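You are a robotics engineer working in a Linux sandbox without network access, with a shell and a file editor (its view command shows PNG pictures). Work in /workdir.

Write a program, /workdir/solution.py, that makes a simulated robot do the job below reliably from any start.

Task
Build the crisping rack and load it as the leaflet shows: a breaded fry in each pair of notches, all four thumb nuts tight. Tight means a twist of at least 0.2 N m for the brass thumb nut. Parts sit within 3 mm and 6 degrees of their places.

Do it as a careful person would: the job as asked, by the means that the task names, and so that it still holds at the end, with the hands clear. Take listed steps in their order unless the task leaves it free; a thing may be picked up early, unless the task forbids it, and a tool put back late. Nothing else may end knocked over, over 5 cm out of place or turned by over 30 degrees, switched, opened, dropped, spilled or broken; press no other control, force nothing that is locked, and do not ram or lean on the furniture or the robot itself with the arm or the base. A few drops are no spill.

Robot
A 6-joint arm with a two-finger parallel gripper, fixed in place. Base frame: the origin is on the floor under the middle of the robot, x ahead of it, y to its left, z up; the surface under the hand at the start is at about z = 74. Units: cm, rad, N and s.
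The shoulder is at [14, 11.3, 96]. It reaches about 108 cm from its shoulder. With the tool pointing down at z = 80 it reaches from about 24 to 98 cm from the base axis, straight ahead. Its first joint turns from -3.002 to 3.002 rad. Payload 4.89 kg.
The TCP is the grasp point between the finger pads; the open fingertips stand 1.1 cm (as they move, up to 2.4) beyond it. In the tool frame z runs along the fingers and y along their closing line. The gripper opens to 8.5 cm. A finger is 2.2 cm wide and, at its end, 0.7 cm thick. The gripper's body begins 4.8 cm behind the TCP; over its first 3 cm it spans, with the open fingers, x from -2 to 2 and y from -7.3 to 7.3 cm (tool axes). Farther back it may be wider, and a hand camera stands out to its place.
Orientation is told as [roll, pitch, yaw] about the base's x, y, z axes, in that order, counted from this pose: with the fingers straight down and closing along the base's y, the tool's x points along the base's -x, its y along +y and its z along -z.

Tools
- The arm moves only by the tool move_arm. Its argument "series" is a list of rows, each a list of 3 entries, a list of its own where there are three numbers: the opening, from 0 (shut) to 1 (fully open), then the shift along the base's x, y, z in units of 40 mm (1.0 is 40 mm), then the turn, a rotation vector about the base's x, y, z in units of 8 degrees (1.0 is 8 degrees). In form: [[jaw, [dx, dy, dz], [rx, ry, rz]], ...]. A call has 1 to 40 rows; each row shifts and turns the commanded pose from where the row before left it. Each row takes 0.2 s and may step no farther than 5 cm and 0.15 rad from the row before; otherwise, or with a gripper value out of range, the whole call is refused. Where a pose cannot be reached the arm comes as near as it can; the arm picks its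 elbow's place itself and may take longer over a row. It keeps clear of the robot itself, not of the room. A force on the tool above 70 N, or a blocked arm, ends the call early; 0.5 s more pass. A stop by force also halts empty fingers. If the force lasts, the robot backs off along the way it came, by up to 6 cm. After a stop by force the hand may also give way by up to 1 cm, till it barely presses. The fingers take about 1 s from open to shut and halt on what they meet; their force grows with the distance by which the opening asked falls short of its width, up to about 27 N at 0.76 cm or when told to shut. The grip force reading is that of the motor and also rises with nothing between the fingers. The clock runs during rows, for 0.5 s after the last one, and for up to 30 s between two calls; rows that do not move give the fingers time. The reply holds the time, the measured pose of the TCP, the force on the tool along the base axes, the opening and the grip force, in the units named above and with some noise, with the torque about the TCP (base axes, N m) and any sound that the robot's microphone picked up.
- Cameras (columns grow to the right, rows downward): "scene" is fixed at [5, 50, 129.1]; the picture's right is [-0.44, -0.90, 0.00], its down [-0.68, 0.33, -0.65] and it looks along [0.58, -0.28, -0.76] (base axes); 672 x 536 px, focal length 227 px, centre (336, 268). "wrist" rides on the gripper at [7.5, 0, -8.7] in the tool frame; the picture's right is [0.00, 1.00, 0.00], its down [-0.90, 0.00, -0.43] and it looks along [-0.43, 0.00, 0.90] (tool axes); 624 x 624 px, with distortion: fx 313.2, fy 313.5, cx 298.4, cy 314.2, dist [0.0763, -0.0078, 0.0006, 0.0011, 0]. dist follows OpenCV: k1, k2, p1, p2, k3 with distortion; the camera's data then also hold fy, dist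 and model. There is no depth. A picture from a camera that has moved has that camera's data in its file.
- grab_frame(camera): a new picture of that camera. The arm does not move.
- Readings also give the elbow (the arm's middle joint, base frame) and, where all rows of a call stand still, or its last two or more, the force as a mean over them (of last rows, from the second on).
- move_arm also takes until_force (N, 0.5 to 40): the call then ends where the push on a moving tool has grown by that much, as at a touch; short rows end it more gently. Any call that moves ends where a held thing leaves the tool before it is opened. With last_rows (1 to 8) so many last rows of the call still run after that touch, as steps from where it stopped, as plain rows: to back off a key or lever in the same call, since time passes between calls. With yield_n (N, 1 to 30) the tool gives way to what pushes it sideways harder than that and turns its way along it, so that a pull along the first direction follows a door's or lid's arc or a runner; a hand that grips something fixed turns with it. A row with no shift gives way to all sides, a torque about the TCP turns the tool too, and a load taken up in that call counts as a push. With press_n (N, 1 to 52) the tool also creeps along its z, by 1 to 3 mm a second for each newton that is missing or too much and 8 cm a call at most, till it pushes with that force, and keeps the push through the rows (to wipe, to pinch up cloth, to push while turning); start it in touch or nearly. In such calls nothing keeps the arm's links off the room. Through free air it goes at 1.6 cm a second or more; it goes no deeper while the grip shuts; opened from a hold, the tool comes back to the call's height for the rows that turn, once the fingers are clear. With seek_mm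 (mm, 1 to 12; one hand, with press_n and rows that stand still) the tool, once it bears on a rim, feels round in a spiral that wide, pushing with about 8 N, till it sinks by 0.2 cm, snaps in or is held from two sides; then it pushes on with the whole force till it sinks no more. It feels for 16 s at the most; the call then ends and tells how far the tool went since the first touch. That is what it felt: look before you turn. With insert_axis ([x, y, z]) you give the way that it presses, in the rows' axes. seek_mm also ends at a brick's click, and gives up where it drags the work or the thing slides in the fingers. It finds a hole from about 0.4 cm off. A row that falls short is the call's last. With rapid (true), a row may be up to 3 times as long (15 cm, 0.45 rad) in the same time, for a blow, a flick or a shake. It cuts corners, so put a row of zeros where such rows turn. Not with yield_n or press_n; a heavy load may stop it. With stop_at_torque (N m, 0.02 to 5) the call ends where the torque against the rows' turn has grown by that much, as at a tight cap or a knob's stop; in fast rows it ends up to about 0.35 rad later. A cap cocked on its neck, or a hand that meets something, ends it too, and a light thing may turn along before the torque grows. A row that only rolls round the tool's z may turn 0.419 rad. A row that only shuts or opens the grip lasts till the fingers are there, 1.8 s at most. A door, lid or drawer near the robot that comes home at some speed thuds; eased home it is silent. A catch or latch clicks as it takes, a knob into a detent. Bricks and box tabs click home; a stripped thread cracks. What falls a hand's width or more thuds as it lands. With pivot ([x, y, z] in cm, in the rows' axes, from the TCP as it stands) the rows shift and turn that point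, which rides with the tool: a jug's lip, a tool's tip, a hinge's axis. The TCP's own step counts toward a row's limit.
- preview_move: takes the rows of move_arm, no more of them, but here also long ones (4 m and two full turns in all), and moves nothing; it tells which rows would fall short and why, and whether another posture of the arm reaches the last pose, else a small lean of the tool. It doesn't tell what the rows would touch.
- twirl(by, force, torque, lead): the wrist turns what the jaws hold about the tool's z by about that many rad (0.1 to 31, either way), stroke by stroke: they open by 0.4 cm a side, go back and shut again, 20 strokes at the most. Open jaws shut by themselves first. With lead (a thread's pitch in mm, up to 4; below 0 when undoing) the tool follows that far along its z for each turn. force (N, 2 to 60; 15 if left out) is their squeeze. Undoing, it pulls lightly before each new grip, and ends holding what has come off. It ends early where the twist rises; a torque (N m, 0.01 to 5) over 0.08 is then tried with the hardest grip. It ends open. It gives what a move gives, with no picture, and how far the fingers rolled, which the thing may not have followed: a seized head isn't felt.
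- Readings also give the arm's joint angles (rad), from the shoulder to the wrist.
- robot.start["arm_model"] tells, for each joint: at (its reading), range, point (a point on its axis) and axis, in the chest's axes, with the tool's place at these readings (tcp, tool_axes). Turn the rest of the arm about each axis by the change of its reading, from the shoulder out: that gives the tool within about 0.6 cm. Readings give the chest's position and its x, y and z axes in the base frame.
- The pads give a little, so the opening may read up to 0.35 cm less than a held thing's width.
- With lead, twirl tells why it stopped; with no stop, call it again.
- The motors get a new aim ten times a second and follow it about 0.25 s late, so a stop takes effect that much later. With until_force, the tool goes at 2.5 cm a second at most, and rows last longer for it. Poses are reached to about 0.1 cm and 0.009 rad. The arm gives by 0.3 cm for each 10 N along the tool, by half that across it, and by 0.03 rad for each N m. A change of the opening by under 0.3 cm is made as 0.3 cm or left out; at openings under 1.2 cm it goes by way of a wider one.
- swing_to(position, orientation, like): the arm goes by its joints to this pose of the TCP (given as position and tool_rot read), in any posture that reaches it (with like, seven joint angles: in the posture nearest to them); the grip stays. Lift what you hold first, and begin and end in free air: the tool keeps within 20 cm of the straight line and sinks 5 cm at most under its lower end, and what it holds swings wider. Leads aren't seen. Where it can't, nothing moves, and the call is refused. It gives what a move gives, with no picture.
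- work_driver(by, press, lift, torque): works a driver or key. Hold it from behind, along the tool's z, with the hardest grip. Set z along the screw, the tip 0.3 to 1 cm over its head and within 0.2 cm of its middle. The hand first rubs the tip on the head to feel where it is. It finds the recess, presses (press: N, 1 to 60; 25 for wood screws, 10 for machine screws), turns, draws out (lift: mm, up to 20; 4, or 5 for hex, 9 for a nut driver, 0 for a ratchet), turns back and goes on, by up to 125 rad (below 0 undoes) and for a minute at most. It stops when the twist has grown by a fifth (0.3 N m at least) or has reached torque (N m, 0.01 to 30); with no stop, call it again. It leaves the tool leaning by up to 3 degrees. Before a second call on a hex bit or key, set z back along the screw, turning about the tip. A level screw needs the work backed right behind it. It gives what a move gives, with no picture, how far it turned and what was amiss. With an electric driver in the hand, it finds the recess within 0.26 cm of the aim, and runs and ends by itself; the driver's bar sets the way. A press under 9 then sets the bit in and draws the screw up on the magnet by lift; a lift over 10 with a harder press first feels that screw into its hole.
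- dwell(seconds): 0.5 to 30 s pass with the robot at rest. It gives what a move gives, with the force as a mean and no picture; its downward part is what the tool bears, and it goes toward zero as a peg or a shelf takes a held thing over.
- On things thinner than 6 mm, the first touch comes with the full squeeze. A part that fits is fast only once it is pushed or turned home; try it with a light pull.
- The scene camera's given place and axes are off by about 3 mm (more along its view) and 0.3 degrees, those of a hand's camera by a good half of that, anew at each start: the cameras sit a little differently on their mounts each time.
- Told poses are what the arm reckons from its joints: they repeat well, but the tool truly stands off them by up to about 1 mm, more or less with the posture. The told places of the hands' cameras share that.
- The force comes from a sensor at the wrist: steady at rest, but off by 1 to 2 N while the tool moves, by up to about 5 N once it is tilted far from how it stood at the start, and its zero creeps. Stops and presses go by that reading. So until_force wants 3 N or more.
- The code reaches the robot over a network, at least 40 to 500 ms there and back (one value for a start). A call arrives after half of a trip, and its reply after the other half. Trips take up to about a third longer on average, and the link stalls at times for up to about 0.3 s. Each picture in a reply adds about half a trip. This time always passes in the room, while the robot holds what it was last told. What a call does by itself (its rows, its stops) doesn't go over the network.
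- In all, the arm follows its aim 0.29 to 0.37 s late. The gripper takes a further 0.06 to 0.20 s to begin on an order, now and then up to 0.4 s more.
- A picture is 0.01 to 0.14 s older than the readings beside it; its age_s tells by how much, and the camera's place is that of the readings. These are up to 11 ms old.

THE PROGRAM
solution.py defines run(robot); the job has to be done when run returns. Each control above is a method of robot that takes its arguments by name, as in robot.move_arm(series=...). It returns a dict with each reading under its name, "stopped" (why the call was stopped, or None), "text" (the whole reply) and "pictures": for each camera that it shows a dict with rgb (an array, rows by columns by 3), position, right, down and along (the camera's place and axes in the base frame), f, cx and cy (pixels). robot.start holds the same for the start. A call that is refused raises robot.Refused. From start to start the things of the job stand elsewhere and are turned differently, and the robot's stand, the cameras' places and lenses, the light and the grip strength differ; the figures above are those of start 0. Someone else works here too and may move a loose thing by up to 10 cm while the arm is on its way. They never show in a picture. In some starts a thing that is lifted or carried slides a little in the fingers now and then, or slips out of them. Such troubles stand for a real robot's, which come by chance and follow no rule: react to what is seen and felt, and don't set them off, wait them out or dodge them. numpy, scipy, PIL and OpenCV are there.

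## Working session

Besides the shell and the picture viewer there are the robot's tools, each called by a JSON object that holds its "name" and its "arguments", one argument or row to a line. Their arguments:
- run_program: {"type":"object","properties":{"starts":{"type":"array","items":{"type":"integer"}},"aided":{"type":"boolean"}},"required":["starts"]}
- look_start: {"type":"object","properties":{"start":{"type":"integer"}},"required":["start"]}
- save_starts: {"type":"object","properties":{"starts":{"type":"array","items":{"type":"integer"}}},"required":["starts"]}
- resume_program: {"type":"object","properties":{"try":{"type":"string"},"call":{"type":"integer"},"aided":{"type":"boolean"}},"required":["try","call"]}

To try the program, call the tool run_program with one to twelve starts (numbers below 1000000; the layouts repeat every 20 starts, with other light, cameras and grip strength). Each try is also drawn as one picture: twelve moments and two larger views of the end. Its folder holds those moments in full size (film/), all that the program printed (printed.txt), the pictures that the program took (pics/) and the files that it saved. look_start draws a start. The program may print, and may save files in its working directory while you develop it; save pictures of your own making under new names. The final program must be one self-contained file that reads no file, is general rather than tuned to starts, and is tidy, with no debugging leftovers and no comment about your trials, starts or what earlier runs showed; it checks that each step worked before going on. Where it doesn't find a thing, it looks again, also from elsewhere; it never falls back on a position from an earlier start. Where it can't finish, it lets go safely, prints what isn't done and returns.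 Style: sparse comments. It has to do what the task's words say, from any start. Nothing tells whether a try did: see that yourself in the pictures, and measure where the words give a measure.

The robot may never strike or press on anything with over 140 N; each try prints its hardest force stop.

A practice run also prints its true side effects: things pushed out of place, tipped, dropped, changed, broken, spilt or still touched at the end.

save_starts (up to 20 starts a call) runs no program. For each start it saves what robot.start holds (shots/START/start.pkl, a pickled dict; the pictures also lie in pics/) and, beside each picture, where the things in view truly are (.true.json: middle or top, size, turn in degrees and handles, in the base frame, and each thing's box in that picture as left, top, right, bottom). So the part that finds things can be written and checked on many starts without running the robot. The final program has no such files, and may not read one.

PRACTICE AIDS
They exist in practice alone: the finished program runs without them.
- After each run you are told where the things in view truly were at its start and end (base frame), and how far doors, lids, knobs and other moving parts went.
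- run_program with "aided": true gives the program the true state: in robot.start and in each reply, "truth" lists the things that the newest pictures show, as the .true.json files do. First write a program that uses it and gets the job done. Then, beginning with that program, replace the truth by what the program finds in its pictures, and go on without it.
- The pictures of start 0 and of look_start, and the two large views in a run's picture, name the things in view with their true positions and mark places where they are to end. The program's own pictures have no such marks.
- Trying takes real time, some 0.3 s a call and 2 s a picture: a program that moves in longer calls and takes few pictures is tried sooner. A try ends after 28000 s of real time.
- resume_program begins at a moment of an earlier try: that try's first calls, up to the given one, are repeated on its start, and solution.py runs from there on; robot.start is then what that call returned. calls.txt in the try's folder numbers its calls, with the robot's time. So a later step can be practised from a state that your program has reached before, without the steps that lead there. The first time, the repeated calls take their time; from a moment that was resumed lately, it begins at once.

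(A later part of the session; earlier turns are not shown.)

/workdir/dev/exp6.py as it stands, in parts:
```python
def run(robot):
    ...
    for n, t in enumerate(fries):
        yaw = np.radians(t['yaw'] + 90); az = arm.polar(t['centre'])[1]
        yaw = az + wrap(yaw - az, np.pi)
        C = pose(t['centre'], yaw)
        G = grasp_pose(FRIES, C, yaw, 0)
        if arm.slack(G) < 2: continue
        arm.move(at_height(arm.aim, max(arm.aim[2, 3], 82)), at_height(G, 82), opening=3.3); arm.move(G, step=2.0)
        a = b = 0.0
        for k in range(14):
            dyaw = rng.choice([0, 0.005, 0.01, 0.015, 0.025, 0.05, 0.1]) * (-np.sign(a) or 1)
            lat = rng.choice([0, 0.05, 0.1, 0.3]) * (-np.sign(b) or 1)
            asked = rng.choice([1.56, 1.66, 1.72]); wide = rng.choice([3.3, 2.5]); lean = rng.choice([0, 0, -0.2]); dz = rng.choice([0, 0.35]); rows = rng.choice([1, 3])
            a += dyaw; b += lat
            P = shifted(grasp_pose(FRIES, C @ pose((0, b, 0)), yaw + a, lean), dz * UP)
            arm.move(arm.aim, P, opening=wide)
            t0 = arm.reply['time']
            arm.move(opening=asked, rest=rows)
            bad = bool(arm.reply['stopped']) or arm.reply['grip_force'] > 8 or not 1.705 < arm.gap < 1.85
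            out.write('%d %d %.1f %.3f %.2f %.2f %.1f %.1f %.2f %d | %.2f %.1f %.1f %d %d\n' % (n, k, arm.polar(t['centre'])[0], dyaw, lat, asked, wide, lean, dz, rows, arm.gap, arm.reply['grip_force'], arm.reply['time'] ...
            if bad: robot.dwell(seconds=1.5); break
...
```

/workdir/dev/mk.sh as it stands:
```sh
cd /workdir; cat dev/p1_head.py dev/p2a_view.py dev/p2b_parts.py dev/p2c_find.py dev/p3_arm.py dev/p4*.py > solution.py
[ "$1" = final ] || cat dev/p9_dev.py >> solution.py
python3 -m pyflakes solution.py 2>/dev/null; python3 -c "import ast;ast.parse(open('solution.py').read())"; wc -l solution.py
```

{"name": "run_program", "arguments": {
  "starts": [19,9,12,10,4,39,102,106],
  "aided": true
}}

```text
start 19: the program ran to its end; ended at 133 s after 83 calls; force stops 0; side effects: none; picture: runs/023_start19/film.png
truly, at the start (base frame, cm): drip pan middle [58.1, -23.6, 79.6], turned -87.0 degrees; notched rail middle [41.9, 3.0, 74.9], turned -88.0 degrees; rack spacer middle [77.4, 18.3, 76.0], turned 41.0 degrees; notched rail middle [47.0, 5.5, 74.9], turned -91.0 degrees; rack spacer middle [66.2, -4.6, 76.0], turned -162.0 degrees; notched rail middle [51.8, 8.3, 74.9], turned 87.0 degrees; rack spacer middle [81.7, 4.9, 76.0], turned 34.0 degrees; notched rail middle [61.7, 7.1, 74.9], turned -89.0 degrees; rack spacer middle [37.0, 8.6, 76.0], turned -75.0 degrees; breaded fry middle [52.6, -50.8, 75.3], turned -93.0 degrees; breaded fry middle [52.1, -56.0, 75.3], turned -97.0 degrees; breaded fry middle [51.6, -61.1, 75.3], turned -94.0 degrees; breaded fry middle [51.2, -66.3, 75.3], turned -98.0 degrees; breaded fry middle [65.9, -52.0, 75.3], turned -96.0 degrees; breaded fry middle [65.5, -57.2, 75.3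], turned -92.0 degrees; breaded fry middle [65.0, -62.3, 75.3], turned -97.0 degrees
truly, at the end (base frame, cm): drip pan middle [58.1, -23.6, 79.6], turned -87.0 degrees; notched rail middle [41.9, 3.0, 74.9], turned -88.0 degrees; rack spacer middle [77.4, 18.3, 76.0], turned 41.0 degrees; notched rail middle [47.0, 5.5, 74.9], turned -91.0 degrees; rack spacer middle [66.2, -4.6, 76.0], turned -162.0 degrees; notched rail middle [51.8, 8.3, 74.9], turned 87.0 degrees; rack spacer middle [81.7, 4.9, 76.0], turned 34.0 degrees; notched rail middle [61.7, 7.1, 74.9], turned -89.0 degrees; rack spacer middle [37.0, 8.6, 76.0], turned -75.0 degrees; breaded fry middle [52.6, -50.7, 75.3], turned -98.0 degrees; breaded fry middle [52.0, -56.1, 75.3], turned -94.0 degrees; breaded fry middle [51.7, -60.9, 75.3], turned -93.0 degrees; breaded fry middle [51.2, -66.4, 75.3], turned -98.0 degrees; breaded fry middle [65.9, -51.7, 75.3], turned -96.0 degrees; breaded fry middle [65.4, -57.1, 75.3], turned -93.0 degrees; breaded fry middle [65.1, -62.3, 75.3], turned -97.0 degrees

start 9: the program ran to its end; ended at 231 s after 142 calls; force stops 0; side effects: none; picture: runs/023_start9/film.png
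truly, at the start (base frame, cm): drip pan middle [52.8, 29.6, 79.6], turned -45.0 degrees; notched rail middle [17.0, 39.8, 74.9], turned -56.0 degrees; rack spacer middle [53.4, 46.5, 76.0], turned -175.0 degrees; notched rail middle [21.4, 45.6, 74.9], turned -47.0 degrees; rack spacer middle [45.0, 54.6, 76.0], turned -133.0 degrees; notched rail middle [49.7, 67.5, 74.9], turned 44.0 degrees; rack spacer middle [30.6, 66.5, 76.0], turned 41.0 degrees; notched rail middle [33.3, 53.1, 74.9], turned -39.0 degrees; rack spacer middle [31.6, 41.4, 76.0], turned -129.0 degrees; breaded fry middle [65.5, 10.0, 75.3], turned -53.0 degrees; breaded fry middle [68.5, 5.8, 75.3], turned -57.0 degrees; breaded fry middle [71.5, 1.5, 75.3], turned -54.0 degrees; breaded fry middle [74.5, -2.7, 75.3], turned -58.0 degrees; breaded fry middle [76.4, 17.8, 75.3], turned -56.0 degrees; breaded fry middle [79.4, 13.5, 75.3], turned -52.0 degrees; breaded fry middle [82.4, 9.3, 75.3], turned -57.0 degrees
truly, at the end (base frame, cm): drip pan middle [52.8, 29.6, 79.6], turned -45.0 degrees; notched rail middle [17.0, 39.8, 74.9], turned -56.0 degrees; rack spacer middle [53.4, 46.5, 76.0], turned -175.0 degrees; notched rail middle [21.4, 45.6, 74.9], turned -47.0 degrees; rack spacer middle [45.0, 54.6, 76.0], turned -133.0 degrees; notched rail middle [49.7, 67.5, 74.9], turned 44.0 degrees; rack spacer middle [30.6, 66.5, 76.0], turned 41.0 degrees; notched rail middle [33.3, 53.1, 74.9], turned -39.0 degrees; rack spacer middle [31.6, 41.4, 76.0], turned -129.0 degrees; breaded fry middle [65.5, 10.0, 75.3], turned -55.0 degrees; breaded fry middle [68.6, 5.6, 75.3], turned -57.0 degrees; breaded fry middle [71.4, 1.6, 75.3], turned -53.0 degrees; breaded fry middle [74.7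, -2.9, 75.3], turned -59.0 degrees; breaded fry middle [76.2, 18.0, 75.3], turned -51.0 degrees; breaded fry middle [79.6, 13.3, 75.3], turned -52.0 degrees; breaded fry middle [82.3, 9.4, 75.3], turned -52.0 degrees

start 12: the program ran to its end; ended at 195 s after 110 calls; force stops 0; side effects: none; picture: runs/023_start12/film.png
truly, at the start (base frame, cm): drip pan middle [52.3, 24.0, 79.6], turned -45.0 degrees; notched rail middle [16.3, 39.2, 74.9], turned 5.0 degrees; rack spacer middle [40.9, 66.8, 76.0], turned 28.0 degrees; notched rail middle [43.7, 54.6, 74.9], turned 144.0 degrees; rack spacer middle [60.1, 35.3, 76.0], turned -125.0 degrees; notched rail middle [35.6, 21.7, 74.9], turned 135.0 degrees; rack spacer middle [38.7, 49.4, 76.0], turned -49.0 degrees; notched rail middle [32.8, 48.7, 74.9], turned -48.0 degrees; rack spacer middle [34.0, 54.0, 76.0], turned -149.0 degrees; breaded fry middle [65.5, 1.6, 75.3], turned -50.0 degrees; breaded fry middle [68.6, -2.5, 75.3], turned -54.0 degrees; breaded fry middle [71.8, -6.6, 75.3], turned -51.0 degrees; breaded fry middle [75.0, -10.7, 75.3], turned -55.0 degrees; breaded fry middle [76.1, 9.8, 75.3], turned -53.0 degrees; breaded fry middle [79.3, 5.7, 75.3], turned -49.0 degrees; breaded fry middle [82.4, 1.5, 75.3], turned -54.0 degrees
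truly, at the end (base frame, cm): drip pan middle [52.3, 24.0, 79.6], turned -45.0 degrees; notched rail middle [16.3, 39.2, 74.9], turned 5.0 degrees; rack spacer middle [40.9, 66.8, 76.0], turned 28.0 degrees; notched rail middle [43.7, 54.6, 74.9], turned 144.0 degrees; rack spacer middle [60.1, 35.3, 76.0], turned -125.0 degrees; notched rail middle [35.6, 21.7, 74.9], turned 135.0 degrees; rack spacer middle [38.7, 49.4, 76.0], turned -49.0 degrees; notched rail middle [32.8, 48.7, 74.9], turned -48.0 degrees; rack spacer middle [34.0, 54.0, 76.0], turned -149.0 degrees; breaded fry middle [65.4, 1.7, 75.3], turned -54.0 degrees; breaded fry middle [68.9, -2.6, 75.3], turned -52.0 degrees; breaded fry middle [71.9, -6.8, 75.3], turned -51.0 degrees; breaded fry middle [74.9, -10.6, 75.3], turned -55.0 degrees; breaded fry middle [76.0, 9.8, 75.3], turned -52.0 degrees; breaded fry middle [79.2, 5.7, 75.3], turned -53.0 degrees; breaded fry middle [82.5, 1.5, 75.3], turned -49.0 degrees

start 10: the program ran to its end; ended at 201 s after 106 calls; force stops 0; side effects: none; picture: runs/023_start10/film.png
truly, at the start (base frame, cm): drip pan middle [57.9, 25.0, 79.6], turned -45.0 degrees; notched rail middle [22.8, 30.7, 74.9], turned -57.0 degrees; rack spacer middle [29.1, 53.7, 76.0], turned -154.0 degrees; notched rail middle [27.1, 38.3, 74.9], turned -36.0 degrees; rack spacer middle [46.8, 11.4, 76.0], turned 68.0 degrees; notched rail middle [32.5, 42.6, 74.9], turned -45.0 degrees; rack spacer middle [51.9, 45.3, 76.0], turned 76.0 degrees; notched rail middle [53.8, 50.5, 74.9], turned 133.0 degrees; rack spacer middle [44.9, 39.5, 76.0], turned -42.0 degrees; breaded fry middle [71.8, -1.6, 75.3], turned -34.0 degrees; breaded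 fry middle [76.0, -4.6, 75.3], turned -38.0 degrees; breaded fry middle [80.2, -7.7, 75.3], turned -35.0 degrees; breaded fry middle [84.4, -10.8, 75.3], turned -39.0 degrees; breaded fry middle [79.7, 9.2, 75.3], turned -37.0 degrees; breaded fry middle [83.9, 6.2, 75.3], turned -33.0 degrees; breaded fry middle [88.1, 3.1, 75.3], turned -38.0 degrees
truly, at the end (base frame, cm): drip pan middle [57.9, 25.0, 79.6], turned -45.0 degrees; notched rail middle [22.8, 30.7, 74.9], turned -57.0 degrees; notched rail middle [27.1, 38.3, 74.9], turned -36.0 degrees; rack spacer middle [46.8, 11.4, 76.0], turned 68.0 degrees; notched rail middle [32.5, 42.6, 74.9], turned -45.0 degrees; rack spacer middle [51.9, 45.3, 76.0], turned 76.0 degrees; notched rail middle [53.8, 50.5, 74.9], turned 133.0 degrees; rack spacer middle [44.9, 39.5, 76.0], turned -42.0 degrees; breaded fry middle [71.9, -1.5, 75.3], turned -36.0 degrees; breaded fry middle [76.1, -4.7, 75.3], turned -38.0 degrees; breaded fry middle [79.9, -7.6, 75.3], turned -34.0 degrees; breaded fry middle [84.6, -11.0, 75.3], turned -40.0 degrees; breaded fry middle [80.0, 9.1, 75.3], turned -37.0 degrees; breaded fry middle [83.9, 6.2, 75.3], turned -32.0 degrees; breaded fry middle [87.8, 3.2, 75.3], turned -33.0 degrees; breaded fry middle [92.3, 0.0, 75.3], turned -35.0 degrees

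start 4: the program ran to its end; ended at 230 s after 117 calls; force stops 0; side effects: none; picture: runs/023_start4/film.png
truly, at the start (base frame, cm): drip pan middle [47.8, 27.6, 79.6], turned -41.0 degrees; notched rail middle [16.2, 41.8, 74.9], turned -48.0 degrees; rack spacer middle [8.9, 40.0, 76.0], turned -132.0 degrees; notched rail middle [31.1, 64.9, 74.9], turned 84.0 degrees; rack spacer middle [34.7, 51.3, 76.0], turned -30.0 degrees; notched rail middle [21.8, 45.7, 74.9], turned -53.0 degrees; rack spacer middle [13.2, 37.8, 76.0], turned -76.0 degrees; notched rail middle [25.9, 51.3, 74.9], turned -46.0 degrees; rack spacer middle [27.7, 29.6, 76.0], turned 171.0 degrees; breaded fry middle [58.1, -2.6, 75.3], turned -38.0 degrees; breaded fry middle [62.1, -5.9, 75.3], turned -42.0 degrees; breaded fry middle [66.1, -9.2, 75.3], turned -39.0 degrees; breaded fry middle [70.1, -12.5, 75.3], turned -43.0 degrees; breaded fry middle [66.6, 7.8, 75.3], turned -41.0 degrees; breaded fry middle [70.6, 4.4, 75.3], turned -37.0 degrees; breaded fry middle [74.6, 1.1, 75.3], turned -42.0 degrees
truly, at the end (base frame, cm): drip pan middle [47.8, 27.6, 79.6], turned -41.0 degrees; notched rail middle [16.2, 41.8, 74.9], turned -48.0 degrees; rack spacer middle [8.9, 40.0, 76.0], turned -132.0 degrees; notched rail middle [31.1, 64.9, 74.9], turned 84.0 degrees; rack spacer middle [34.7, 51.3, 76.0], turned -30.0 degrees; notched rail middle [21.8, 45.7, 74.9], turned -53.0 degrees; rack spacer middle [13.2, 37.8, 76.0], turned -76.0 degrees; notched rail middle [25.9, 51.3, 74.9], turned -46.0 degrees; rack spacer middle [27.7, 29.6, 76.0], turned 171.0 degrees; breaded fry middle [58.1, -2.5, 75.3], turned -43.0 degrees; breaded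 fry middle [62.1, -5.9, 75.3], turned -41.0 degrees; breaded fry middle [66.0, -9.1, 75.3], turned -38.0 degrees; breaded fry middle [70.1, -12.5, 75.3], turned -37.0 degrees; breaded fry middle [66.5, 7.8, 75.3], turned -42.0 degrees; breaded fry middle [70.6, 4.4, 75.3], turned -32.0 degrees; breaded fry middle [74.7, 1.1, 75.3], turned -41.0 degrees

start 39: the program ran to its end; ended at 210 s after 128 calls; force stops 0; side effects: none; picture: runs/023_start39/film.png
truly, at the start (base frame, cm): drip pan middle [58.1, -23.6, 79.6], turned -87.0 degrees; notched rail middle [41.9, 2.9, 74.9], turned -88.0 degrees; rack spacer middle [77.4, 18.3, 76.0], turned 41.0 degrees; notched rail middle [47.0, 5.5, 74.9], turned -91.0 degrees; rack spacer middle [66.2, -4.6, 76.0], turned -162.0 degrees; notched rail middle [51.8, 8.3, 74.9], turned 87.0 degrees; rack spacer middle [81.7, 4.9, 76.0], turned 34.0 degrees; notched rail middle [61.7, 7.0, 74.9], turned -89.0 degrees; rack spacer middle [37.0, 8.6, 76.0], turned -75.0 degrees; breaded fry middle [52.6, -50.8, 75.3], turned -93.0 degrees; breaded fry middle [52.1, -56.0, 75.3], turned -97.0 degrees; breaded fry middle [51.6, -61.2, 75.3], turned -94.0 degrees; breaded fry middle [51.2, -66.3, 75.3], turned -98.0 degrees; breaded fry middle [65.9, -52.0, 75.3], turned -96.0 degrees; breaded fry middle [65.4, -57.2, 75.3], turned -92.0 degrees; breaded fry middle [65.0, -62.4, 75.3], turned -97.0 degrees
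truly, at the end (base frame, cm): drip pan middle [58.1, -23.6, 79.6], turned -87.0 degrees; rack spacer middle [77.4, 18.3, 76.0], turned 41.0 degrees; rack spacer middle [66.2, -4.6, 76.0], turned -162.0 degrees; notched rail middle [51.8, 8.3, 74.9], turned 87.0 degrees; rack spacer middle [81.7, 4.9, 76.0], turned 34.0 degrees; notched rail middle [61.7, 7.0, 74.9], turned -89.0 degrees; breaded fry middle [52.7, -50.8, 75.3], turned -95.0 degrees; breaded fry middle [52.0, -56.3, 75.3], turned -96.0 degrees; breaded fry middle [51.6, -61.2, 75.3], turned -93.0 degrees; breaded fry middle [51.1, -66.3, 75.3], turned -97.0 degrees; breaded fry middle [65.9, -52.0, 75.3], turned -95.0 degrees; breaded fry middle [65.4, -57.4, 75.3], turned -95.0 degrees; breaded fry middle [64.9, -62.5, 75.3], turned -97.0 degrees; breaded fry middle [64.5, -67.5, 75.3], turned -94.0 degrees; brass thumb nut middle [64.2, -41.8, 74.8], turned -172.0 degrees; steel fry tray middle [58.5, -59.2, 74.6], turned -95.0 degrees

start 102: the program ran to its end; ended at 310 s after 168 calls; force stops 0; side effects: none; picture: runs/023_start102/film.png
truly, at the start (base frame, cm): drip pan middle [54.5, 24.5, 79.6], turned -43.0 degrees; notched rail middle [25.1, 34.1, 74.9], turned -49.0 degrees; rack spacer middle [58.5, 47.0, 76.0], turned 143.0 degrees; notched rail middle [28.0, 41.1, 74.9], turned -44.0 degrees; rack spacer middle [32.8, 67.6, 76.0], turned 106.0 degrees; notched rail middle [30.3, 46.1, 74.9], turned -43.0 degrees; rack spacer middle [46.9, 50.6, 76.0], turned 105.0 degrees; notched rail middle [35.2, 49.1, 74.9], turned -46.0 degrees; rack spacer middle [44.3, 7.7, 76.0], turned -143.0 degrees; breaded fry middle [69.3, 5.9, 75.3], turned -54.0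 degrees; breaded fry middle [72.2, 1.6, 75.3], turned -58.0 degrees; breaded fry middle [75.1, -2.8, 75.3], turned -55.0 degrees; breaded fry middle [78.1, -7.1, 75.3], turned -59.0 degrees; breaded fry middle [80.5, 13.4, 75.3], turned -57.0 degrees; breaded fry middle [83.4, 9.0, 75.3], turned -53.0 degrees; breaded fry middle [86.3, 4.7, 75.3], turned -58.0 degrees
truly, at the end (base frame, cm): drip pan middle [54.5, 24.5, 79.6], turned -43.0 degrees; notched rail middle [25.1, 34.1, 74.9], turned -49.0 degrees; rack spacer middle [58.5, 47.0, 76.0], turned 143.0 degrees; notched rail middle [28.0, 41.1, 74.9], turned -44.0 degrees; rack spacer middle [32.8, 67.6, 76.0], turned 106.0 degrees; notched rail middle [30.3, 46.1, 74.9], turned -43.0 degrees; rack spacer middle [46.9, 50.6, 76.0], turned 105.0 degrees; notched rail middle [35.2, 49.1, 74.9], turned -46.0 degrees; rack spacer middle [44.3, 7.7, 76.0], turned -143.0 degrees; breaded fry middle [69.2, 5.9, 75.3], turned -56.0 degrees; breaded fry middle [72.3, 1.5, 75.3], turned -58.0 degrees; breaded fry middle [75.1, -2.7, 75.3], turned -54.0 degrees; breaded fry middle [78.2, -7.3, 75.3], turned -61.0 degrees; breaded fry middle [80.4, 13.3, 75.3], turned -58.0 degrees; breaded fry middle [83.3, 8.9, 75.3], turned -53.0 degrees; breaded fry middle [86.1, 4.9, 75.3], turned -53.0 degrees

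start 106: the program ran to its end; ended at 263 s after 169 calls; force stops 0; side effects: none; picture: runs/023_start106/film.png
truly, at the start (base frame, cm): drip pan middle [68.8, 38.0, 79.6], turned -47.0 degrees; notched rail middle [32.0, 41.8, 74.9], turned -46.0 degrees; rack spacer middle [48.1, 62.9, 76.0], turned 64.0 degrees; notched rail middle [33.8, 46.7, 74.9], turned -47.0 degrees; rack spacer middle [45.5, 68.3, 76.0], turned 52.0 degrees; notched rail middle [38.0, 53.5, 74.9], turned -42.0 degrees; rack spacer middle [46.0, 54.3, 76.0], turned -92.0 degrees; notched rail middle [33.5, 32.6, 74.9], turned -42.0 degrees; rack spacer middle [55.3, 58.7, 76.0], turned -70.0 degrees; breaded fry middle [75.0, 10.6, 75.3], turned -48.0 degrees; breaded fry middle [78.3, 6.6, 75.3], turned -52.0 degrees; breaded fry middle [81.7, 2.6, 75.3], turned -49.0 degrees; breaded fry middle [85.0, -1.4, 75.3], turned -53.0 degrees; breaded fry middle [85.2, 19.2, 75.3], turned -51.0 degrees; breaded fry middle [88.6, 15.2, 75.3], turned -47.0 degrees; breaded fry middle [91.9, 11.3, 75.3], turned -52.0 degrees
truly, at the end (base frame, cm): drip pan middle [68.8, 38.0, 79.6], turned -47.0 degrees; notched rail middle [32.0, 41.8, 74.9], turned -46.0 degrees; notched rail middle [33.8, 46.7, 74.9], turned -47.0 degrees; notched rail middle [38.0, 53.5, 74.9], turned -42.0 degrees; rack spacer middle [46.0, 54.3, 76.0], turned -92.0 degrees; notched rail middle [33.5, 32.6, 74.9], turned -42.0 degrees; breaded fry middle [74.9, 10.6, 75.3], turned -50.0 degrees; breaded fry middle [78.4, 6.5, 75.3], turned -51.0 degrees; breaded fry middle [81.7, 2.6, 75.3], turned -48.0 degrees; breaded fry middle [85.2, -1.6, 75.3], turned -54.0 degrees; breaded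 fry middle [85.3, 19.1, 75.3], turned -52.0 degrees; breaded fry middle [88.7, 15.0, 75.3], turned -48.0 degrees; breaded fry middle [91.9, 11.1, 75.3], turned -57.0 degrees; breaded fry middle [95.3, 7.3, 75.3], turned -49.0 degrees; brass thumb nut middle [57.8, 21.3, 74.8], turned -145.0 degrees; brass thumb nut middle [63.0, 19.2, 74.8], turned -79.0 degrees
```

```bash
cd /workdir && cat > dev/t31.py <<'E'
import numpy as np,glob,sys
R=[]
for d in sorted(sum([glob.glob(f'runs/{a}*') for a in sys.argv[1:]],[])):
    for l in open(d+'/log.txt'):
        R.append([int(d.split('start')[1])]+[float(x) for x in l.replace('|','').split()])
R=np.array(R); bad=R[:,-1]>0
names='start n k r dyaw lat asked wide lean dz rows'.split()
print(len(R),bad.sum())
for i,n in enumerate(names):
    v=np.abs(R[:,i])
    if n=='r': v=np.round(v/10)*10
    if n=='k': v=np.minimum(v,3)
    print(n,' '.join('%g:%d/%d'%(x,bad[v==x].sum(),(v==x).sum()) for x in np.unique(v)))
np.set_printoptions(suppress=True,linewidth=200)
for r in R[bad]: print(' '.join('%g'%x for x in r))
E
python3 dev/t31.py 023
```

```text
400 47
start 4:7/44 9:6/57 10:6/39 12:6/41 19:7/27 39:6/50 102:4/71 106:5/71
n 0:8/72 1:8/40 2:8/48 3:4/73 4:5/62 5:6/61 6:8/44
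k 0:2/56 1:12/54 2:6/42 3:27/248
r 50:1/4 60:9/75 70:20/145 80:14/156 90:3/20
dyaw 0:13/68 0.005:2/58 0.01:9/68 0.015:7/54 0.025:9/55 0.05:0/38 0.1:7/59
lat 0:12/109 0.05:1/83 0.1:11/84 0.3:23/124
asked 1.56:0/116 1.66:45/140 1.72:2/144
wide 2.5:22/186 3.3:25/214
lean 0:31/297 0.2:16/103
dz 0:24/205 0.35:23/195
rows 1:32/194 3:15/206
10 0 11 65.8 0.01 -0.1 1.66 2.5 -0.2 0 1 2.2 1.4 2.1 1 1
10 1 1 70.2 -0 -0.3 1.66 3.3 0 0.35 1 1.68 0 2 1 1
10 2 1 74.3 -0.015 -0.3 1.66 2.5 0 0 3 2.12 1.3 2.1 1 1
10 3 0 74.6 0.01 0.3 1.66 2.5 0 0.35 3 2.04 1.4 2.1 1 1
10 4 4 78.1 -0.025 0 1.66 3.3 0 0 1 1.68 0 2 1 1
10 6 2 82.2 -0 0.3 1.66 2.5 -0.2 0.35 1 1.64 0 1.8 1 1
102 0 11 63.6 0.01 -0.1 1.66 2.5 -0.2 0 1 1.63 0.3 2.2 1 1
102 1 1 66.2 -0 -0.3 1.66 3.3 0 0.35 1 1.63 29.2 1.8 0 1
102 2 7 69.2 -0.025 -0 1.66 3.3 0 0 1 1.8 1.2 2 1 1
102 6 6 80.4 0.1 0.3 1.66 3.3 -0.2 0 3 1.68 1.8 2.2 1 1
106 0 11 69.8 0.01 -0.1 1.66 2.5 -0.2 0 1 2.24 1.4 1.9 1 1
106 1 1 72.6 -0 -0.3 1.66 3.3 0 0.35 1 1.76 1 1.8 1 1
106 2 7 75.8 -0.025 -0 1.66 3.3 0 0 1 2.08 1.5 1.9 1 1
106 5 7 84 -0.1 -0.3 1.66 2.5 0 0 3 1.79 1.2 1.8 1 1
106 6 12 86.7 -0.1 -0.3 1.66 3.3 -0.2 0 3 1.68 0.1 2 1 1
12 0 3 59.5 -0.1 -0 1.66 3.3 0 0 1 2.13 1 2.1 1 1
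12 1 9 62.7 -0 -0.3 1.66 3.3 0 0.35 1 1.63 25.9 1.7 0 1
12 2 1 66.1 -0.015 -0.3 1.66 2.5 0 0 3 1.92 1.3 1.9 1 1
12 3 2 69.8 -0 -0.1 1.66 2.5 0 0.35 1 1.67 0.1 2.3 1 1
12 5 5 73.5 0 0.3 1.66 2.5 -0.2 0.35 1 1.67 25 1.3 0 1
12 6 1 76.4 -0.005 0 1.66 3.3 0 0.35 1 2.07 1 2.1 1 1
19 0 3 68.9 -0.1 -0 1.66 3.3 0 0 1 1.55 26.9 1.2 0 1
19 1 7 72.5 -0.01 -0.1 1.66 2.5 -0.2 0 1 1.68 20.7 1 0 1
19 2 3 76.3 0.015 0.3 1.66 2.5 0 0 3 1.68 0.5 1.8 1 1
19 3 0 79.3 0.01 0.3 1.66 2.5 0 0.35 3 1.95 0.5 1.9 1 1
19 4 1 80.3 -0 -0.1 1.66 2.5 0 0.35 1 1.85 1.1 1.9 1 1
19 5 2 82.5 0.025 -0 1.66 3.3 0 0 1 1.68 21.9 1.1 0 1
19 6 4 85.8 -0.025 0.3 1.66 3.3 -0.2 0.35 3 1.76 0.4 1.9 1 1
39 0 11 68.9 0.01 -0.1 1.66 2.5 -0.2 0 1 1.96 0.8 1.7 1 1
39 1 1 72.5 -0 -0.3 1.66 3.3 0 0.35 1 1.64 0 2 1 1
39 2 12 76.3 0.025 -0.3 1.66 3.3 -0.2 0.35 3 1.68 1.6 2 1 1
39 4 1 80.2 0.025 -0 1.72 3.3 -0.2 0.35 1 1.6 30.2 1.2 0 1
39 5 4 82.4 0.015 -0.3 1.66 3.3 0 0.35 3 1.76 1.1 1.9 1 1
39 6 1 85.9 -0.015 -0.05 1.66 3.3 -0.2 0 3 2.09 1.1 2 1 1
4 0 3 52.2 -0.1 -0 1.66 3.3 0 0 1 1.99 1 2.6 1 1
4 1 11 56.4 -0.015 0.3 1.66 2.5 0 0 3 1.76 1.4 2.2 1 1
4 2 2 60.8 -0 -0.1 1.66 2.5 0 0.35 1 1.68 23.7 1.5 0 1
4 3 11 61.1 -0.025 -0 1.66 3.3 0 0.35 1 1.73 1 2.3 1 1
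4 4 7 64.8 -0 0.3 1.66 2.5 -0.2 0.35 1 1.63 24 1.5 0 1
4 5 1 65.3 -0.005 0 1.66 3.3 0 0.35 1 1.68 0.5 2.4 1 1
4 6 2 68.6 -0.01 -0.1 1.66 2.5 0 0 1 1.68 20.3 1.5 0 1
9 0 11 60.3 0.01 -0.1 1.66 2.5 -0.2 0 1 1.68 0 1.9 1 1
9 1 1 62.8 -0 -0.3 1.66 3.3 0 0.35 1 1.61 0 1.8 1 1
9 2 7 65.5 -0.025 -0 1.66 3.3 0 0 1 1.77 0.8 1.9 1 1
9 4 2 72.6 -0 0.3 1.66 2.5 -0.2 0.35 1 1.63 0.2 1.7 1 1
9 5 8 74.6 0.015 -0.3 1.66 3.3 0 0.35 3 1.63 0.1 1.8 1 1
9 6 8 77 0.1 0.1 1.72 2.5 0 0 3 1.73 8.3 1.7 0 1
```

```bash
cd /workdir && cat >> dev/t31.py <<'E'
for s in np.unique(R[:,0]):
    o=[]
    for a in np.unique(R[:,6]):
        m=(R[:,0]==s)&(R[:,6]==a)&~bad
        if m.any(): o.append('%.2f: gap %.2f-%.2f F %.1f/%.1f/%.1f'%(a,R[m,11].min(),R[m,11].max(),R[m,12].min(),np.median(R[m,12]),R[m,12].max()))
    print(int(s),' | '.join(o))
E
python3 dev/t31.py 023 | tail -8
```

```text
4 1.56: gap 1.73-1.76 F 3.5/4.2/6.1 | 1.66: gap 1.76-1.76 F 2.3/2.9/3.1 | 1.72: gap 1.76-1.80 F 0.4/1.1/1.7
9 1.56: gap 1.73-1.77 F 4.4/5.4/6.7 | 1.66: gap 1.77-1.77 F 2.7/3.3/4.1 | 1.72: gap 1.77-1.79 F 0.6/1.4/3.0
10 1.56: gap 1.72-1.76 F 4.4/5.9/6.8 | 1.66: gap 1.76-1.76 F 2.6/3.7/4.1 | 1.72: gap 1.76-1.79 F 0.6/1.8/2.8
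12 1.56: gap 1.73-1.77 F 4.4/5.1/7.3 | 1.66: gap 1.77-1.77 F 1.9/2.6/3.4 | 1.72: gap 1.77-1.81 F 0.8/1.6/2.4
19 1.56: gap 1.72-1.72 F 5.3/7.5/8.0 | 1.66: gap 1.76-1.76 F 2.6/3.0/3.5 | 1.72: gap 1.76-1.81 F 0.7/1.1/3.0
39 1.56: gap 1.72-1.76 F 4.6/5.6/7.8 | 1.66: gap 1.76-1.76 F 1.8/2.9/4.7 | 1.72: gap 1.72-1.81 F 0.4/1.4/6.7
102 1.56: gap 1.73-1.75 F 3.9/5.4/6.7 | 1.66: gap 1.75-1.75 F 2.4/3.1/3.8 | 1.72: gap 1.75-1.80 F 0.6/1.6/3.9
106 1.56: gap 1.72-1.76 F 4.2/5.3/7.1 | 1.66: gap 1.76-1.76 F 2.3/3.0/4.1 | 1.72: gap 1.76-1.79 F 0.4/1.2/2.6
```

```bash
cd /workdir && cat > dev/t32.py <<'E'
exec(open('dev/t31.py').read().split("names=")[0])
from collections import defaultdict
D=defaultdict(list)
for i,r in enumerate(R):
    if r[6]==1.66:
        prev=R[i-1][6] if r[2]>0 else 0
        D[(prev,abs(r[4]),abs(r[5]),r[7],r[8],r[9],r[10])].append('X' if bad[i] else '.')
for k in sorted(D): print('prev %.2f dyaw %.3f lat %.2f wide %.1f lean %4.1f dz %.2f rows %d'%k,''.join(D[k]))
E
python3 dev/t32.py 023
```

```text
prev 0.00 dyaw 0.000 lat 0.05 wide 2.5 lean  0.0 dz 0.35 rows 1 ..
prev 0.00 dyaw 0.010 lat 0.10 wide 2.5 lean  0.0 dz 0.00 rows 1 .
prev 0.00 dyaw 0.010 lat 0.30 wide 2.5 lean  0.0 dz 0.35 rows 3 X.X.
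prev 0.00 dyaw 0.015 lat 0.00 wide 3.3 lean -0.2 dz 0.35 rows 1 ..
prev 0.00 dyaw 0.025 lat 0.10 wide 3.3 lean -0.2 dz 0.35 rows 3 ........
prev 1.56 dyaw 0.000 lat 0.30 wide 2.5 lean -0.2 dz 0.35 rows 1 X..X.XX
prev 1.56 dyaw 0.000 lat 0.30 wide 3.3 lean  0.0 dz 0.35 rows 1 XXXX.X.X
prev 1.56 dyaw 0.010 lat 0.10 wide 2.5 lean -0.2 dz 0.00 rows 1 XXX.XX.X
prev 1.56 dyaw 0.015 lat 0.30 wide 3.3 lean  0.0 dz 0.35 rows 3 ..XX
prev 1.56 dyaw 0.025 lat 0.00 wide 3.3 lean  0.0 dz 0.00 rows 1 XXX.X..X
prev 1.56 dyaw 0.100 lat 0.30 wide 3.3 lean -0.2 dz 0.00 rows 3 XX
prev 1.66 dyaw 0.000 lat 0.00 wide 2.5 lean -0.2 dz 0.00 rows 1 ...
prev 1.66 dyaw 0.000 lat 0.05 wide 2.5 lean  0.0 dz 0.35 rows 1 ...
prev 1.66 dyaw 0.000 lat 0.10 wide 2.5 lean -0.2 dz 0.00 rows 1 ........
prev 1.66 dyaw 0.010 lat 0.30 wide 2.5 lean  0.0 dz 0.35 rows 3 ....
prev 1.66 dyaw 0.015 lat 0.00 wide 3.3 lean -0.2 dz 0.35 rows 1 .
prev 1.66 dyaw 0.100 lat 0.00 wide 3.3 lean  0.0 dz 0.00 rows 1 ...
prev 1.66 dyaw 0.100 lat 0.30 wide 3.3 lean  0.0 dz 0.35 rows 1 ....
prev 1.72 dyaw 0.000 lat 0.10 wide 2.5 lean  0.0 dz 0.35 rows 1 ...XX.X.
prev 1.72 dyaw 0.005 lat 0.00 wide 3.3 lean  0.0 dz 0.35 rows 1 ..X.X.
prev 1.72 dyaw 0.010 lat 0.10 wide 2.5 lean  0.0 dz 0.00 rows 1 ..X.
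prev 1.72 dyaw 0.010 lat 0.30 wide 2.5 lean  0.0 dz 0.00 rows 1 ...
prev 1.72 dyaw 0.015 lat 0.05 wide 3.3 lean -0.2 dz 0.00 rows 3 ..X.
prev 1.72 dyaw 0.015 lat 0.30 wide 2.5 lean  0.0 dz 0.00 rows 3 X..XX.X.
prev 1.72 dyaw 0.025 lat 0.00 wide 3.3 lean  0.0 dz 0.35 rows 1 .....X.
prev 1.72 dyaw 0.025 lat 0.10 wide 2.5 lean -0.2 dz 0.00 rows 3 ..
prev 1.72 dyaw 0.025 lat 0.30 wide 3.3 lean -0.2 dz 0.35 rows 3 ....XX..
prev 1.72 dyaw 0.100 lat 0.00 wide 3.3 lean  0.0 dz 0.00 rows 1 ...XX.X.
prev 1.72 dyaw 0.100 lat 0.30 wide 2.5 lean  0.0 dz 0.00 rows 3 .X
```

```bash
cd /workdir && cat > dev/t33.py <<'E'
exec(open('dev/t31.py').read().split("names=")[0])
from collections import defaultdict
for s in np.unique(R[:,0])[:8]:
    D=defaultdict(list)
    for i,r in enumerate(R):
        if r[0]==s and not bad[i]:
            prev=R[i-1][6] if r[2]>0 else 0
            D[(r[6],prev)].append(r[12])
    print(int(s),' | '.join('%.2f<%.2f %.1f(%d)'%(*k,np.mean(D[k]),len(D[k])) for k in sorted(D)))
for s in (19,106):
  for r in R[R[:,0]==s][:45]: print('%g:%g %.2f w%.1f r%d -> %.2f/%.1f %.1f %s'%(r[1],r[2],r[6],r[7],r[10],r[11],r[12],r[13],'X'*int(r[-1])),end=' ; ')
  print()
E
python3 dev/t33.py 023
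```

```text
4 1.56<0.00 5.0(2) | 1.56<1.56 4.9(5) | 1.56<1.66 4.1(2) | 1.56<1.72 3.9(4) | 1.66<0.00 2.8(3) | 1.66<1.56 3.0(3) | 1.66<1.66 2.4(1) | 1.66<1.72 2.3(1) | 1.72<0.00 0.9(2) | 1.72<1.56 1.2(4) | 1.72<1.66 0.9(5) | 1.72<1.72 1.2(5)
9 1.56<0.00 5.5(2) | 1.56<1.56 4.7(6) | 1.56<1.66 6.5(4) | 1.56<1.72 5.8(3) | 1.66<0.00 4.0(1) | 1.66<1.66 3.8(7) | 1.66<1.72 3.0(9) | 1.72<0.00 1.4(4) | 1.72<1.56 1.9(4) | 1.72<1.66 1.3(6) | 1.72<1.72 1.5(5)
10 1.56<0.00 6.2(2) | 1.56<1.56 5.0(5) | 1.56<1.66 6.6(3) | 1.56<1.72 5.9(3) | 1.66<0.00 3.7(1) | 1.66<1.66 4.1(1) | 1.66<1.72 3.3(4) | 1.72<0.00 1.6(3) | 1.72<1.56 2.2(4) | 1.72<1.66 1.1(2) | 1.72<1.72 1.6(5)
12 1.56<0.00 6.9(1) | 1.56<1.56 6.6(5) | 1.56<1.66 5.0(3) | 1.56<1.72 4.5(4) | 1.66<0.00 2.6(2) | 1.66<1.56 3.3(2) | 1.66<1.66 2.5(1) | 1.66<1.72 2.2(2) | 1.72<0.00 1.5(4) | 1.72<1.56 2.0(3) | 1.72<1.66 1.2(3) | 1.72<1.72 1.5(5)
19 1.56<0.00 7.5(2) | 1.56<1.56 7.7(2) | 1.56<1.72 6.3(3) | 1.66<0.00 3.0(1) | 1.66<1.56 2.6(1) | 1.66<1.66 3.5(1) | 1.72<0.00 1.3(3) | 1.72<1.56 2.7(2) | 1.72<1.66 1.1(2) | 1.72<1.72 1.2(3)
39 1.56<0.00 5.3(2) | 1.56<1.56 6.4(6) | 1.56<1.66 5.5(3) | 1.56<1.72 5.0(4) | 1.66<0.00 3.1(3) | 1.66<1.56 3.7(2) | 1.66<1.66 2.9(3) | 1.66<1.72 2.5(5) | 1.72<0.00 0.7(2) | 1.72<1.56 1.8(4) | 1.72<1.66 1.4(5) | 1.72<1.72 2.6(5)
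102 1.56<0.00 5.7(2) | 1.56<1.56 4.6(7) | 1.56<1.66 5.8(5) | 1.56<1.72 5.2(6) | 1.66<0.00 3.3(2) | 1.66<1.56 3.7(2) | 1.66<1.66 3.3(6) | 1.66<1.72 2.8(11) | 1.72<0.00 1.7(3) | 1.72<1.56 1.8(7) | 1.72<1.66 1.4(9) | 1.72<1.72 1.7(7)
106 1.56<0.00 5.0(2) | 1.56<1.56 4.9(7) | 1.56<1.66 6.1(5) | 1.56<1.72 5.2(6) | 1.66<0.00 3.5(2) | 1.66<1.56 3.9(2) | 1.66<1.66 3.4(6) | 1.66<1.72 2.7(10) | 1.72<0.00 1.1(3) | 1.72<1.56 2.0(7) | 1.72<1.66 1.2(8) | 1.72<1.72 1.4(8)
0:0 1.66 w3.3 r3 -> 1.76/3.0 1.7  ; 0:1 1.66 w2.5 r1 -> 1.76/3.5 1.3  ; 0:2 1.72 w2.5 r3 -> 1.76/1.0 1.7  ; 0:3 1.66 w3.3 r1 -> 1.55/26.9 1.2 X ; 1:0 1.56 w2.5 r3 -> 1.72/7.1 1.5  ; 1:1 1.72 w2.5 r1 -> 1.76/2.4 1.2  ; 1:2 1.56 w3.3 r3 -> 1.72/5.3 1.7  ; 1:3 1.56 w2.5 r3 -> 1.72/7.5 1.5  ; 1:4 1.56 w3.3 r1 -> 1.72/7.9 1.4  ; 1:5 1.72 w2.5 r3 -> 1.76/3.0 1.5  ; 1:6 1.56 w3.3 r3 -> 1.72/5.9 1.5  ; 1:7 1.66 w2.5 r1 -> 1.68/20.7 1.0 X ; 2:0 1.56 w3.3 r3 -> 1.72/8.0 1.9  ; 2:1 1.66 w3.3 r1 -> 1.76/2.6 1.3  ; 2:2 1.72 w3.3 r3 -> 1.81/1.2 1.6  ; 2:3 1.66 w2.5 r3 -> 1.68/0.5 1.8 X ; 3:0 1.66 w2.5 r3 -> 1.95/0.5 1.9 X ; 4:0 1.72 w3.3 r3 -> 1.81/1.1 1.5  ; 4:1 1.66 w2.5 r1 -> 1.85/1.1 1.9 X ; 5:0 1.72 w2.5 r1 -> 1.81/0.7 1.3  ; 5:1 1.56 w2.5 r1 -> 1.72/7.8 1.1  ; 5:2 1.66 w3.3 r1 -> 1.68/21.9 1.1 X ; 6:0 1.72 w3.3 r1 -> 1.76/2.0 1.1  ; 6:1 1.72 w3.3 r3 -> 1.81/0.7 1.6  ; 6:2 1.72 w2.5 r3 -> 1.76/2.0 1.4  ; 6:3 1.72 w2.5 r3 -> 1.81/1.0 1.7  ; 6:4 1.66 w3.3 r3 -> 1.76/0.4 1.9 X ; 
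0:0 1.66 w3.3 r3 -> 1.76/3.0 1.8  ; 0:1 1.66 w2.5 r1 -> 1.76/4.0 1.1  ; 0:2 1.72 w2.5 r3 -> 1.76/1.1 1.7  ; 0:3 1.66 w3.3 r1 -> 1.76/2.8 1.5  ; 0:4 1.56 w2.5 r3 -> 1.72/6.1 1.6  ; 0:5 1.72 w2.5 r1 -> 1.76/2.3 1.1  ; 0:6 1.56 w3.3 r3 -> 1.72/5.7 1.8  ; 0:7 1.56 w2.5 r3 -> 1.76/4.6 1.7  ; 0:8 1.56 w3.3 r1 -> 1.72/4.6 1.7  ; 0:9 1.72 w2.5 r3 -> 1.76/1.5 1.6  ; 0:10 1.56 w3.3 r3 -> 1.72/4.8 1.7  ; 0:11 1.66 w2.5 r1 -> 2.24/1.4 1.9 X ; 1:0 1.56 w3.3 r3 -> 1.72/4.3 1.7  ; 1:1 1.66 w3.3 r1 -> 1.76/1.0 1.8 X ; 2:0 1.72 w3.3 r3 -> 1.79/1.2 2.0  ; 2:1 1.66 w2.5 r3 -> 1.76/2.3 1.7  ; 2:2 1.66 w2.5 r3 -> 1.76/3.4 1.6  ; 2:3 1.72 w3.3 r3 -> 1.76/1.0 1.7  ; 2:4 1.66 w2.5 r1 -> 1.76/2.6 1.1  ; 2:5 1.72 w2.5 r1 -> 1.76/0.7 1.3  ; 2:6 1.56 w2.5 r1 -> 1.72/5.1 1.2  ; 2:7 1.66 w3.3 r1 -> 2.08/1.5 1.9 X ; 3:0 1.72 w3.3 r1 -> 1.79/1.0 1.3  ; 3:1 1.72 w3.3 r3 -> 1.76/2.3 1.7  ; 3:2 1.72 w2.5 r3 -> 1.79/1.2 1.5  ; 3:3 1.72 w2.5 r3 -> 1.76/2.3 1.5  ; 3:4 1.66 w3.3 r3 -> 1.76/3.4 1.5  ; 3:5 1.56 w2.5 r1 -> 1.72/6.0 1.1  ; 3:6 1.56 w3.3 r3 -> 1.76/4.4 1.7  ; 3:7 1.72 w2.5 r3 -> 1.76/2.2 1.5  ; 3:8 1.66 w3.3 r1 -> 1.76/2.4 1.1  ; 3:9 1.56 w3.3 r3 -> 1.72/6.0 1.8  ; 3:10 1.56 w3.3 r1 -> 1.76/4.3 1.1  ; 3:11 1.72 w2.5 r1 -> 1.76/1.8 1.1  ; 3:12 1.72 w3.3 r1 -> 1.79/0.4 1.1  ; 3:13 1.72 w3.3 r3 -> 1.76/2.6 1.7  ; 4:0 1.56 w3.3 r1 -> 1.72/5.8 1.6  ; 4:1 1.56 w3.3 r3 -> 1.76/4.6 1.7  ; 4:2 1.66 w2.5 r1 -> 1.76/3.8 1.2  ; 4:3 1.72 w3.3 r3 -> 1.76/1.8 1.7  ; 4:4 1.66 w3.3 r1 -> 1.76/2.8 1.4  ; 4:5 1.66 w2.5 r1 -> 1.76/3.3 1.3  ; 4:6 1.72 w3.3 r1 -> 1.76/1.3 1.3  ; 4:7 1.66 w2.5 r1 -> 1.76/3.0 1.1  ; 4:8 1.66 w3.3 r1 -> 1.76/2.9 1.4  ; 
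```

```bash
cd /workdir && sed -i 's/rng = np.random.default_rng(int.*/rng = np.random.default_rng()/; s/\[1.56, 1.66, 1.72\]/[1.50, 1.54, 1.57, 1.60]/; s/range(14)/range(24)/; s/grip_force.\] > 8 or not 1.705/grip_force'"'"'] > 12 or not 1.66/; s/rows = rng.choice(\[1, 3\])/rows = 3/' dev/exp6.py && grep -n "bad = \|asked = \|default_rng" dev/exp6.py | cut -c1-200; sh dev/mk.sh final && cat dev/exp6.py >> solution.py
```

```text
9:    rng = np.random.default_rng()
21:            asked = rng.choice([1.50, 1.54, 1.57, 1.60]); wide = rng.choice([3.3, 2.5]); lean = rng.choice([0, 0, -0.2]); dz = rng.choice([0, 0.35]); rows = 3
27:            bad = bool(arm.reply['stopped']) or arm.reply['grip_force'] > 12 or not 1.66 < arm.gap < 1.85
1348 solution.py
```

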